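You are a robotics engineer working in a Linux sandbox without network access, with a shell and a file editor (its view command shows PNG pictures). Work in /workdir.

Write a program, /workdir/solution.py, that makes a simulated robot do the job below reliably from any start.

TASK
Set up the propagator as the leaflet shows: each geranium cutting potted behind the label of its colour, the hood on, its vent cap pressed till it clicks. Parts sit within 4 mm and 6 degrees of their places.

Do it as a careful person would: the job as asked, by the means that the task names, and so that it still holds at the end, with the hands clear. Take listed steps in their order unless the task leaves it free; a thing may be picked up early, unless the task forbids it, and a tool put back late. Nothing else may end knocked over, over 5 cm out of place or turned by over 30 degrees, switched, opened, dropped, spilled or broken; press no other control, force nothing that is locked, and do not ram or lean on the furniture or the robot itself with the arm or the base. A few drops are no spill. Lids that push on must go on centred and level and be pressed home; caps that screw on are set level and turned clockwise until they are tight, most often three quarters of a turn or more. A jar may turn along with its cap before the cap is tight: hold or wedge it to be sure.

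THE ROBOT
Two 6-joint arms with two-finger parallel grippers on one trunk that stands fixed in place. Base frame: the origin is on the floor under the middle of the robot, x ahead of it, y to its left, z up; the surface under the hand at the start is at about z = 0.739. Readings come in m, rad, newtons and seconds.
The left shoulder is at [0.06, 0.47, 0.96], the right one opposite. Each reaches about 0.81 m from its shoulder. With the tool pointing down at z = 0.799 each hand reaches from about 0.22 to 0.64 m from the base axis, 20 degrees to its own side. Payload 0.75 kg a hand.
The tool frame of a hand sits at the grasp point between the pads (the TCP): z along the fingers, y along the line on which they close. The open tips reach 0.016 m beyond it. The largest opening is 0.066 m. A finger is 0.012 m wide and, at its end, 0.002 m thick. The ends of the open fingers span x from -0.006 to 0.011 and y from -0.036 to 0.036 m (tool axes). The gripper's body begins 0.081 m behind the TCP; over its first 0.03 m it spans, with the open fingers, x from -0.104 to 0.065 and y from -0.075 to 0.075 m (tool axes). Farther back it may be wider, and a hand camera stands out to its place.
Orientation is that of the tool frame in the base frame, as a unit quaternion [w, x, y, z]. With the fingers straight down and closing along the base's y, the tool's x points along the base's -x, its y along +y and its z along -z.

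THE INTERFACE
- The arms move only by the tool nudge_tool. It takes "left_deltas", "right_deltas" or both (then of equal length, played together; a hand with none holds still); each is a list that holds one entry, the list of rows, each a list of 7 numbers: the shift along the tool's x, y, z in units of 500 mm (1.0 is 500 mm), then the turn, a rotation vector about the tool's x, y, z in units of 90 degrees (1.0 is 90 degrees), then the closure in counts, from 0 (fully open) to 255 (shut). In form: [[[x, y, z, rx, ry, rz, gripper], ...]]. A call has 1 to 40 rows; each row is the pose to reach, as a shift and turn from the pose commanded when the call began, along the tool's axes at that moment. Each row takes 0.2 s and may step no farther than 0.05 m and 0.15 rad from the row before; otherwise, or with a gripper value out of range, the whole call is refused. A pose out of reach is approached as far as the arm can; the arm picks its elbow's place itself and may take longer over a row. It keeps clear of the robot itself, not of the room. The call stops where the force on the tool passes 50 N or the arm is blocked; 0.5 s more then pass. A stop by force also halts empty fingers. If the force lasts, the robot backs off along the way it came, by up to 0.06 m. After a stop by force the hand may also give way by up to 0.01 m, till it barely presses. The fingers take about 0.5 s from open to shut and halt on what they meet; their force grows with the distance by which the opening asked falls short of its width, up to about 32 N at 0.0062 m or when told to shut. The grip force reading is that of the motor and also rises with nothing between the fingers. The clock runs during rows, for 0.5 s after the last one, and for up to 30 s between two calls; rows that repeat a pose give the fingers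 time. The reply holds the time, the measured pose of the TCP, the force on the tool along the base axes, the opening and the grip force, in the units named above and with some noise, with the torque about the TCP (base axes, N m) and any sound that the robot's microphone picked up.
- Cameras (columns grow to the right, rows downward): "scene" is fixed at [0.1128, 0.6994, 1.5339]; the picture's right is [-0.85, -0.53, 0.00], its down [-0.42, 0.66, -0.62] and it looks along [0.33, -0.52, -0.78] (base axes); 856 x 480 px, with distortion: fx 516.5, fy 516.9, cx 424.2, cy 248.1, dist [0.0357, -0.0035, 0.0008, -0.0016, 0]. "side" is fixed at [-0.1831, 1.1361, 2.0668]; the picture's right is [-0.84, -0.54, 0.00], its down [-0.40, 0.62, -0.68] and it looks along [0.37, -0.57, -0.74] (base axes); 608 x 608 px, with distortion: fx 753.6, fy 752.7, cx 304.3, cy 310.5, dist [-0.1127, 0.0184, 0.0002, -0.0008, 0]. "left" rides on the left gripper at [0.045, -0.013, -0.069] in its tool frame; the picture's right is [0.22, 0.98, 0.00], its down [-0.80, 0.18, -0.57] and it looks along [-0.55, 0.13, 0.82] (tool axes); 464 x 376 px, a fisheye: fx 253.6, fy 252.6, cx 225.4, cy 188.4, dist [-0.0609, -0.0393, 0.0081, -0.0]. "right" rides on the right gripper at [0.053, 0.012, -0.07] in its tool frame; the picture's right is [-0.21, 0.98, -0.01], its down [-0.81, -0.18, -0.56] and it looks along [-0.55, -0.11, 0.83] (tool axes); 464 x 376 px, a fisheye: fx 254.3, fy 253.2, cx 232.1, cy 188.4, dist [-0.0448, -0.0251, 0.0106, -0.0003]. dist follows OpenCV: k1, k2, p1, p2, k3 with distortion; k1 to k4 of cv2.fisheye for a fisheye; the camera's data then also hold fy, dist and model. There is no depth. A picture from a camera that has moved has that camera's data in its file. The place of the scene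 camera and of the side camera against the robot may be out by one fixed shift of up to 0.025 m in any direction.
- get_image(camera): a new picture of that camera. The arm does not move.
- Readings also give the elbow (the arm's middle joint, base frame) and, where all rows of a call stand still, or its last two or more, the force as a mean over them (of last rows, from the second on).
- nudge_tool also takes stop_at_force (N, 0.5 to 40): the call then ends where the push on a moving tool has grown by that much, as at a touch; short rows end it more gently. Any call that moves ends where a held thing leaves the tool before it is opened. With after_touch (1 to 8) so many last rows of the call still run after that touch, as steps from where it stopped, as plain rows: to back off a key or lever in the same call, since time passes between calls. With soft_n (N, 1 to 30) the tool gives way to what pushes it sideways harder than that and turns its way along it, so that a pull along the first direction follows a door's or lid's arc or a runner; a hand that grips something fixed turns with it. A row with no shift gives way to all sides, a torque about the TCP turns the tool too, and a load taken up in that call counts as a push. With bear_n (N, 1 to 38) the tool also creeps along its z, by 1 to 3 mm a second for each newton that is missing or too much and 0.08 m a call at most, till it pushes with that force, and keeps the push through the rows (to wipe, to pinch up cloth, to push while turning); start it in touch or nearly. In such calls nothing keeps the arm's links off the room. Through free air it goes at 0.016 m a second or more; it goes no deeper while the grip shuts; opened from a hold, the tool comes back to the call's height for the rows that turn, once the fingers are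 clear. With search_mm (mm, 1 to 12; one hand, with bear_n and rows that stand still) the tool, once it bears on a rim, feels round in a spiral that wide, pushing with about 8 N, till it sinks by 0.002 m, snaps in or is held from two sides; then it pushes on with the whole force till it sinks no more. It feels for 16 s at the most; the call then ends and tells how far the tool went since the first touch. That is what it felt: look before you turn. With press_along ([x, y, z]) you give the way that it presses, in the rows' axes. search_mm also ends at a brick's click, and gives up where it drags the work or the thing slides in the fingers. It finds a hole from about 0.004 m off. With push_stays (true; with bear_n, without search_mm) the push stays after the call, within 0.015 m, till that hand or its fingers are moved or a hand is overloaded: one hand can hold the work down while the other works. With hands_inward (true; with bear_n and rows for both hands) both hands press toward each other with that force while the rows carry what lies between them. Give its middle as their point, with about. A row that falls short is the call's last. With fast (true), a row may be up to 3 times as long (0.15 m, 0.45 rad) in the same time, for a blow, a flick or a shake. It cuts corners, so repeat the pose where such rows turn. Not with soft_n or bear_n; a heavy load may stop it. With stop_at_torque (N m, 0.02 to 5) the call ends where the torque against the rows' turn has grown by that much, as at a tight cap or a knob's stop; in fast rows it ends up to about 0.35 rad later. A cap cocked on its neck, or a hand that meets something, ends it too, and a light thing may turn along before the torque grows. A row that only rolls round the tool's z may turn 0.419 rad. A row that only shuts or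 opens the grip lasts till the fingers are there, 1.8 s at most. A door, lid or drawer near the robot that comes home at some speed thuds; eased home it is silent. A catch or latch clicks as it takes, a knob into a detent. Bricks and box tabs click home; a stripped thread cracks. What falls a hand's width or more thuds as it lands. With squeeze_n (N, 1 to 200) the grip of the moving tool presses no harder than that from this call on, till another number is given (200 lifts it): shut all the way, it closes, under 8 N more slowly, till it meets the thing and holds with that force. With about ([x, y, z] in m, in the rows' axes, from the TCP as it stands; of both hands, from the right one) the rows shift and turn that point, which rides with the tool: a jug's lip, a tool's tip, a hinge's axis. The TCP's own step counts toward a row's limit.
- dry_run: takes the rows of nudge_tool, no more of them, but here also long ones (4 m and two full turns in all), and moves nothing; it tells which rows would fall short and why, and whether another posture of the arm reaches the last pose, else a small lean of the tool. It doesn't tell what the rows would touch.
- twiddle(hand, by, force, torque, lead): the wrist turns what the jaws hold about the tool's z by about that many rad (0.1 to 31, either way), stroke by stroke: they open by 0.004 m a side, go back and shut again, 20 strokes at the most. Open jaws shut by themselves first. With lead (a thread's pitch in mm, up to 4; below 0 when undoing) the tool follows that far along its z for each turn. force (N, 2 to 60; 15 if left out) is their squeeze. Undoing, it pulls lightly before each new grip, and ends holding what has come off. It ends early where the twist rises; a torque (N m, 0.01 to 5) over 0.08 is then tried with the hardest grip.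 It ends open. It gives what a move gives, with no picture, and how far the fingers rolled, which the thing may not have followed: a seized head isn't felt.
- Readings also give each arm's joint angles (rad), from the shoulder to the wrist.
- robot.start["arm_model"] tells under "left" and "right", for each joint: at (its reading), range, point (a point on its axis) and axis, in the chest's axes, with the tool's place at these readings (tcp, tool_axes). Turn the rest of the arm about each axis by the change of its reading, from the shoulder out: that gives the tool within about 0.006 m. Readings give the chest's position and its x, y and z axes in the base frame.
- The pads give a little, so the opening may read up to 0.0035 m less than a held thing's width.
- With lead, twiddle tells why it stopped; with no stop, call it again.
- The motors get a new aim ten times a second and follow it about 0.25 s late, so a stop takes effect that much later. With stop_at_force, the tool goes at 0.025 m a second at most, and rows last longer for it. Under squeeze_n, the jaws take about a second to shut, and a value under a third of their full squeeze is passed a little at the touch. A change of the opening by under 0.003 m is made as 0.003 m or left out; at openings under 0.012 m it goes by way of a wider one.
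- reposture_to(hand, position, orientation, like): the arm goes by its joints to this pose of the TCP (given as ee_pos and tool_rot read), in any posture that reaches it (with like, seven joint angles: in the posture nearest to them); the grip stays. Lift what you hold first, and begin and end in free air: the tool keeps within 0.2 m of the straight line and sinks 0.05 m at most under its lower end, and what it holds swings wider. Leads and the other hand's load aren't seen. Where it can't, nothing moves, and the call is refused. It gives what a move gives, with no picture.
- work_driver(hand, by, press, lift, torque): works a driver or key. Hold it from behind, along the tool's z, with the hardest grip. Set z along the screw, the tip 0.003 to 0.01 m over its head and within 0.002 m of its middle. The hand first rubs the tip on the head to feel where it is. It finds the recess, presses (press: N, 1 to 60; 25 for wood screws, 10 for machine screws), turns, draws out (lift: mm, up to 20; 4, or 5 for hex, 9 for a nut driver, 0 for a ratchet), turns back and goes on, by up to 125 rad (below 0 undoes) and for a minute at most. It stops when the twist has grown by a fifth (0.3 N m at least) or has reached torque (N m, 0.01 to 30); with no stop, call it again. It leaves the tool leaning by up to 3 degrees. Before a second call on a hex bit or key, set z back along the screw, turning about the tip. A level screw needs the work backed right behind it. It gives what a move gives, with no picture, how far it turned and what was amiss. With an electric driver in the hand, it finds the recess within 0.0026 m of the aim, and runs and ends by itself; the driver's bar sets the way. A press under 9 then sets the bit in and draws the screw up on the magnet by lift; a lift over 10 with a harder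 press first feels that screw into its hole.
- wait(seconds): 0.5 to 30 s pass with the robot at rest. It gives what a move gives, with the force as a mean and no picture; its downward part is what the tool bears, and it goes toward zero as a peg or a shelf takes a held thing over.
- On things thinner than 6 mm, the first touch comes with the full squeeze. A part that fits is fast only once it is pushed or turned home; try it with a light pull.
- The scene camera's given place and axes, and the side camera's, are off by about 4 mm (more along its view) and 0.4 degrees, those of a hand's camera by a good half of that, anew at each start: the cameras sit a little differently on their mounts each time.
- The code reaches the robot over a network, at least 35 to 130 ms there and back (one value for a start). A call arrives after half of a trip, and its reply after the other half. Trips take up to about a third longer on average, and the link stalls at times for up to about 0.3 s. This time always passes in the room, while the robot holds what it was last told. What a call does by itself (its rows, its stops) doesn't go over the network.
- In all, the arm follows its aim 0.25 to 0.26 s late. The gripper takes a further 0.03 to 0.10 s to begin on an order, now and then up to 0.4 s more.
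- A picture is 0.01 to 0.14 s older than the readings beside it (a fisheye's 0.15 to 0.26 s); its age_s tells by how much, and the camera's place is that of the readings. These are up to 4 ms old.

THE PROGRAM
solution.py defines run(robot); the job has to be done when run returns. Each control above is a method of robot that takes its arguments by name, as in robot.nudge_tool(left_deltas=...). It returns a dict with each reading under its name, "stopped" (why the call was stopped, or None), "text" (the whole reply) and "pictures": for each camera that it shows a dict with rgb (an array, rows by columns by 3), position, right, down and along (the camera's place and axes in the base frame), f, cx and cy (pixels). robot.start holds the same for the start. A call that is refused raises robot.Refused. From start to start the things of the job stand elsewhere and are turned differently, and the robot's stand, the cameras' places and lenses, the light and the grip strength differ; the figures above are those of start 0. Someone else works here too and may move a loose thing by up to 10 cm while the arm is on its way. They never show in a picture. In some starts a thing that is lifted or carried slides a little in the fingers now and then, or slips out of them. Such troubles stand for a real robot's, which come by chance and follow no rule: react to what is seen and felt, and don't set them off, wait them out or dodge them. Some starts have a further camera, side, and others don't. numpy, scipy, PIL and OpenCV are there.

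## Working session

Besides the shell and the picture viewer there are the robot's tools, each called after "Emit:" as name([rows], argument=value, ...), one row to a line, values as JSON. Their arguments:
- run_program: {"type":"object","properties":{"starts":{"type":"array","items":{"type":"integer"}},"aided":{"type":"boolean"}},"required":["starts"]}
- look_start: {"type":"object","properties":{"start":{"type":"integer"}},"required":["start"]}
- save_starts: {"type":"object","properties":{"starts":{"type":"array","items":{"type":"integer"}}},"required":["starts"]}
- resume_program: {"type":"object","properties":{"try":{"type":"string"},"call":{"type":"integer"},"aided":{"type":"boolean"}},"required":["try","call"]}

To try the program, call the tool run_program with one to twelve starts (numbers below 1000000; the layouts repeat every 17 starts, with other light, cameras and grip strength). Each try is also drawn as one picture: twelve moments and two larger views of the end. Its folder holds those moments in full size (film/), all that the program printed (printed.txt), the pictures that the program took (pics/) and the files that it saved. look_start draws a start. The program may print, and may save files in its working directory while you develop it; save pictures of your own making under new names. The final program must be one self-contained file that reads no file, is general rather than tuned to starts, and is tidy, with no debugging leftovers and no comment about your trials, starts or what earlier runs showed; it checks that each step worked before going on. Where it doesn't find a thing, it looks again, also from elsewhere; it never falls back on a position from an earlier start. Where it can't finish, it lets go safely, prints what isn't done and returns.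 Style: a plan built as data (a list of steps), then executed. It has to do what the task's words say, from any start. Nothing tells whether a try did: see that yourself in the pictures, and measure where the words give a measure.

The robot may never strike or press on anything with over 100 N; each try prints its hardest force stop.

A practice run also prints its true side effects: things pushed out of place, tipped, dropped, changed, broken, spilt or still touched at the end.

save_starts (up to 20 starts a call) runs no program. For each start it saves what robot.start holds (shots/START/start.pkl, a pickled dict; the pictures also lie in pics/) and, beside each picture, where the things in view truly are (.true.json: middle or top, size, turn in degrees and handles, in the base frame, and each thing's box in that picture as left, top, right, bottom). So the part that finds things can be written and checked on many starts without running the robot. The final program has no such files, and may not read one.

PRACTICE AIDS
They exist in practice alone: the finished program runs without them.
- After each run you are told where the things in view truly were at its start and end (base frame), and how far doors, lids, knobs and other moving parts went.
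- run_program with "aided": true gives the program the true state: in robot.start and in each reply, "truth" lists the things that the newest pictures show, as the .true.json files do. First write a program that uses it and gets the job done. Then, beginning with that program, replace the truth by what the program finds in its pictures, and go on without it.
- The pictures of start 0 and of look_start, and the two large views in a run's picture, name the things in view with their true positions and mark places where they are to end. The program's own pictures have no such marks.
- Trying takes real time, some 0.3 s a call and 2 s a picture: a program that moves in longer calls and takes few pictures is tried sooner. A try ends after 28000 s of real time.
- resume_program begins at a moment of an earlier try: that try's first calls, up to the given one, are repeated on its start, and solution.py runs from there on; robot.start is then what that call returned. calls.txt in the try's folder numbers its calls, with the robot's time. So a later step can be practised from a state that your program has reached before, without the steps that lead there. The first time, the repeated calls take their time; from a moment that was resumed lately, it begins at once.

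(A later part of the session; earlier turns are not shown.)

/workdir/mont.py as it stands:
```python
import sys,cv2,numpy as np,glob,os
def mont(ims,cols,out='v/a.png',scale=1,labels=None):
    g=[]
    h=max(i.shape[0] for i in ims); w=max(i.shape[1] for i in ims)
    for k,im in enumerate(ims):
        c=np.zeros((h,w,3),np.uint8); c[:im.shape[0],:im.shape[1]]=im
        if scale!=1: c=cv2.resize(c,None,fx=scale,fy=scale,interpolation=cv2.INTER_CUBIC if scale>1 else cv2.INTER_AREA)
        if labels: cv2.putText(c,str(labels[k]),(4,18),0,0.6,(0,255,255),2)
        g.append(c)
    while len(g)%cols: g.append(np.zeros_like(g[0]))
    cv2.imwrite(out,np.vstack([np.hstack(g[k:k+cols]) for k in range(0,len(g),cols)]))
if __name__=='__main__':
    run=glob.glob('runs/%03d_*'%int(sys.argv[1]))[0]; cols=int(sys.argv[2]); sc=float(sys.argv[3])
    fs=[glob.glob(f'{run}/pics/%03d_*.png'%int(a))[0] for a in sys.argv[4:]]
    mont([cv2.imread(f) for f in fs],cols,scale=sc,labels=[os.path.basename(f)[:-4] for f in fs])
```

View /workdir/runs/083_start296/film.png

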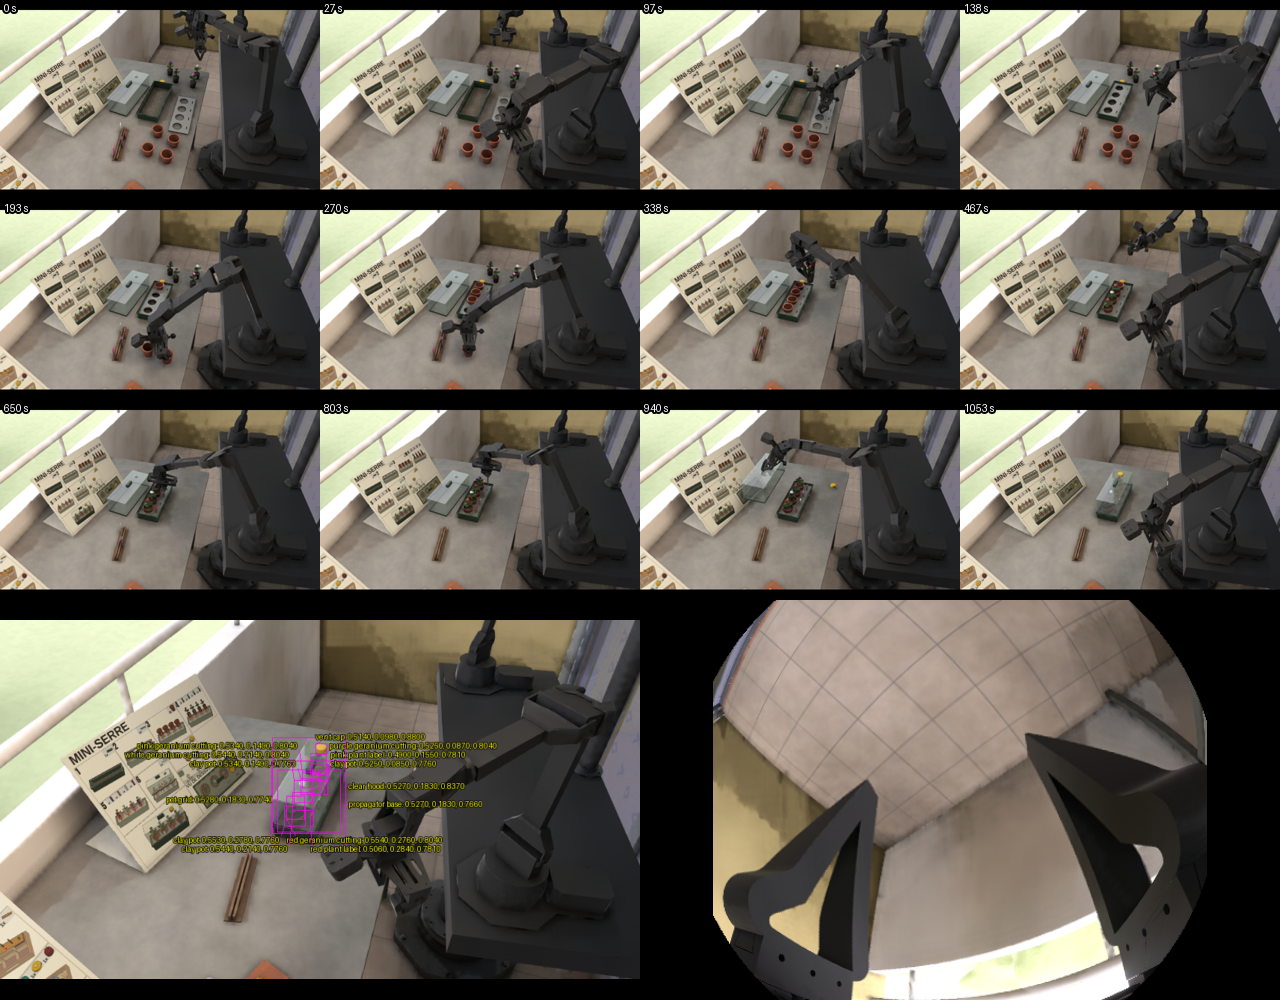

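```bash
cd /workdir; python - <<'E'
import cv2
from mont import mont
ns=['530_left','532_left','552_left','609_left']
mont([cv2.imread(f'runs/083_start296/pics/{n}.png') for n in ns],2,scale=1.7,labels=ns)
E
cmp solution.py solution_082.py && echo same
```

```text
same
```

View /workdir/v/a.png

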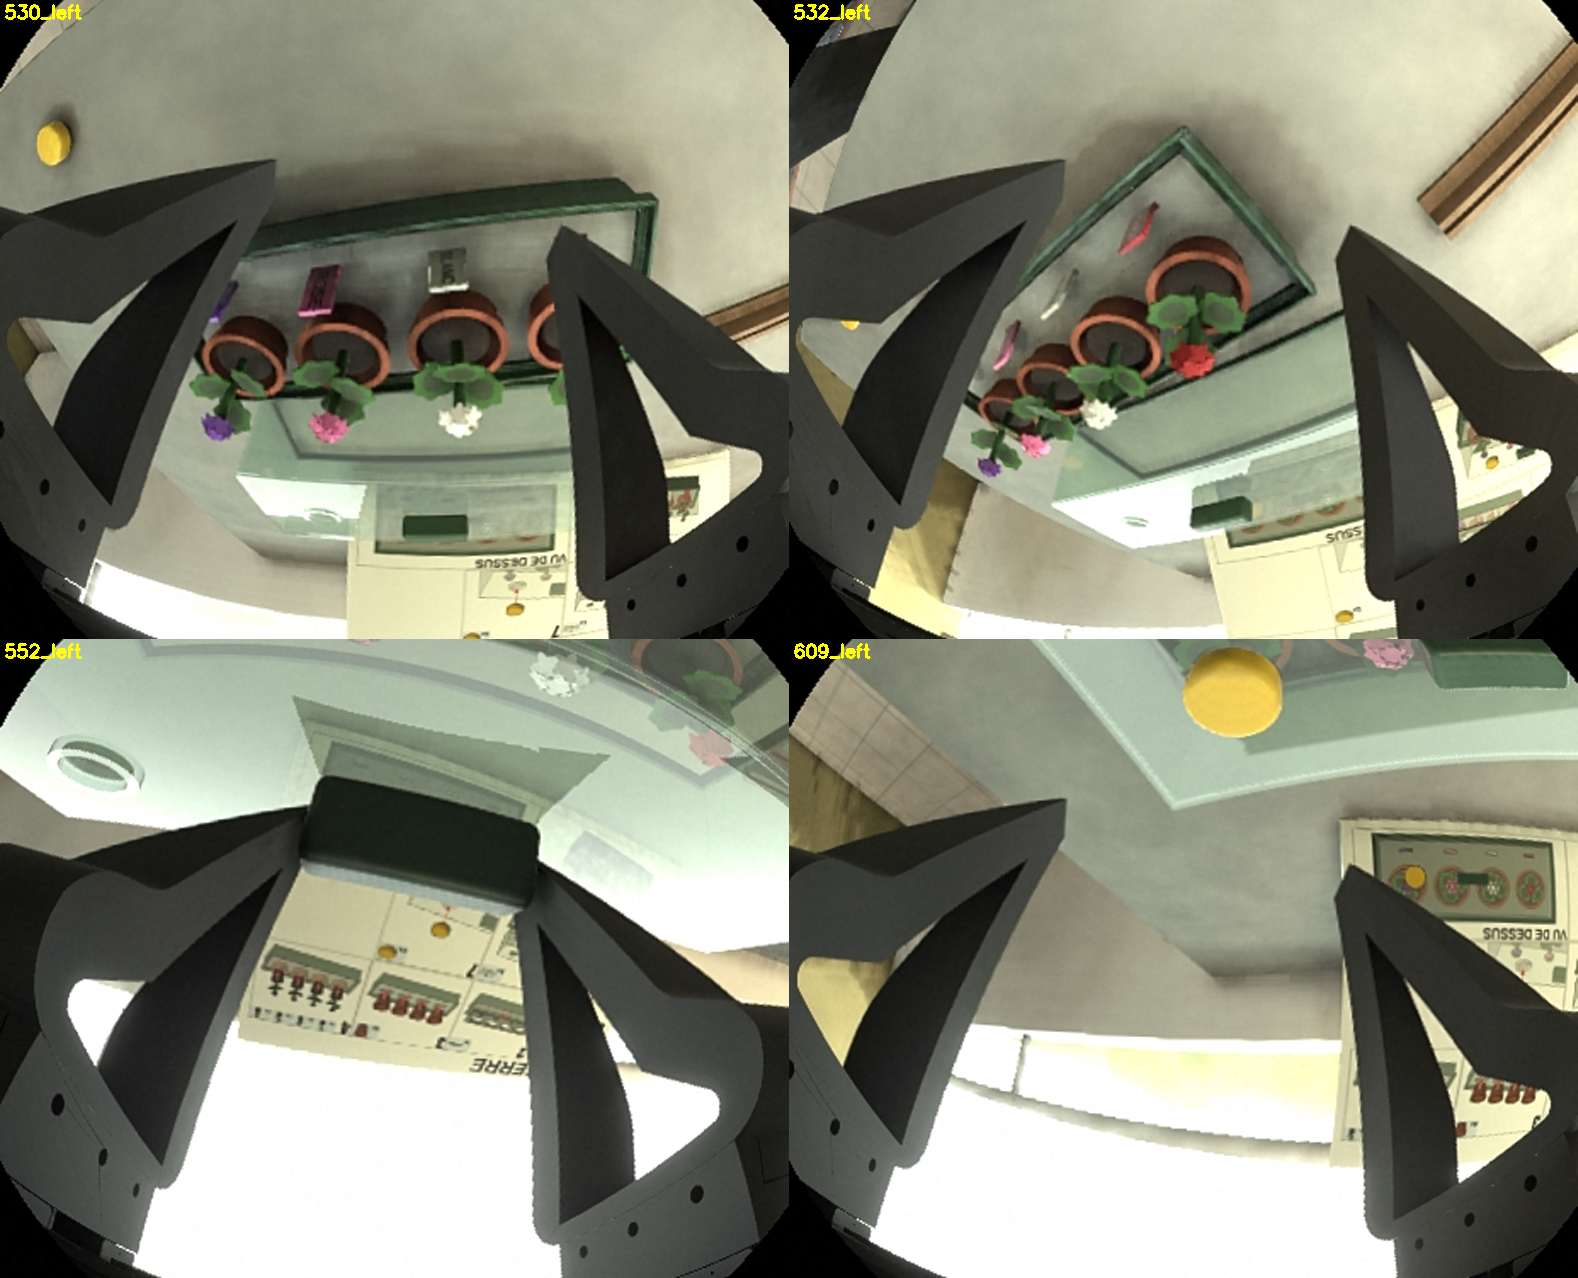

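```bash
cd /workdir; cmp solution.py runs/083_start337/solution.py && cmp solution.py runs/082_start280/solution.py && echo "same as tried"; python lint.py; sed -n 1,32p solution.py; grep -n -i -E "\bopen\(|pickle|truth|debug|trial|earlier run|start [0-9]|TODO|imwrite|imread|/workdir" solution.py; grep -n "print(" solution.py; cat runs/08[23]_*/printed.txt | sort | uniq -c | cut -c1-150
```

```text
same as tried
once: ['__post_init__', 'run', '__str__']
attr never read: set()
long: [] 2271
[]
"""Sets up the propagator: grid, pots, cuttings, labels, hood and vent cap, in the leaflet's order.

The robot finds the parts by their colours and fits models of them to the edges in its pictures. One belief holds
their poses together with the errors of arms and cameras, so every look sharpens both. The job is a list of steps
(make_plan); each is worked at until it is seen, felt or heard to be done (carry_out).
"""
import contextlib
import heapq
import itertools
import math
import re
from dataclasses import dataclass, field

import cv2
import numpy as np
from scipy.spatial import ConvexHull
from scipy.spatial.transform import Rotation

MM = 0.001
DEG = math.pi / 180
X, Y, Z = np.eye(3)


# ---------------------------------------------------------------- poses (4 x 4)

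def rotation(vector):
    return cv2.Rodrigues(np.asarray(vector, float))[0]


def rotation_vector(matrix):
    skew = 0.5 * np.array([matrix[2, 1] - matrix[1, 2], matrix[0, 2] - matrix[2, 0], matrix[1, 0] - matrix[0, 1]])
    if np.trace(matrix[:3, :3]) > 2.9999:
2259:            print(f"{step}: {trouble}")
2270:    print("Not done: " + ", ".join(dict.fromkeys(map(str, left_over))) if left_over else "The propagator is set up.")
     17 The propagator is set up.
      1 seat grid: the grid is not where it was
      1 seat hood: the left arm was stopped: stopped in row 6 (left hand): the held thing left the tool; the commanded pose is now the measured one
      1 seat hood: the left arm was stopped: stopped in row 8 (left hand): the held thing left the tool; the commanded pose is now the measured one
      1 seat red pot: the left arm was stopped: stopped in row 8 (left hand): the held thing left the tool; the commanded pose is now the measured one
```

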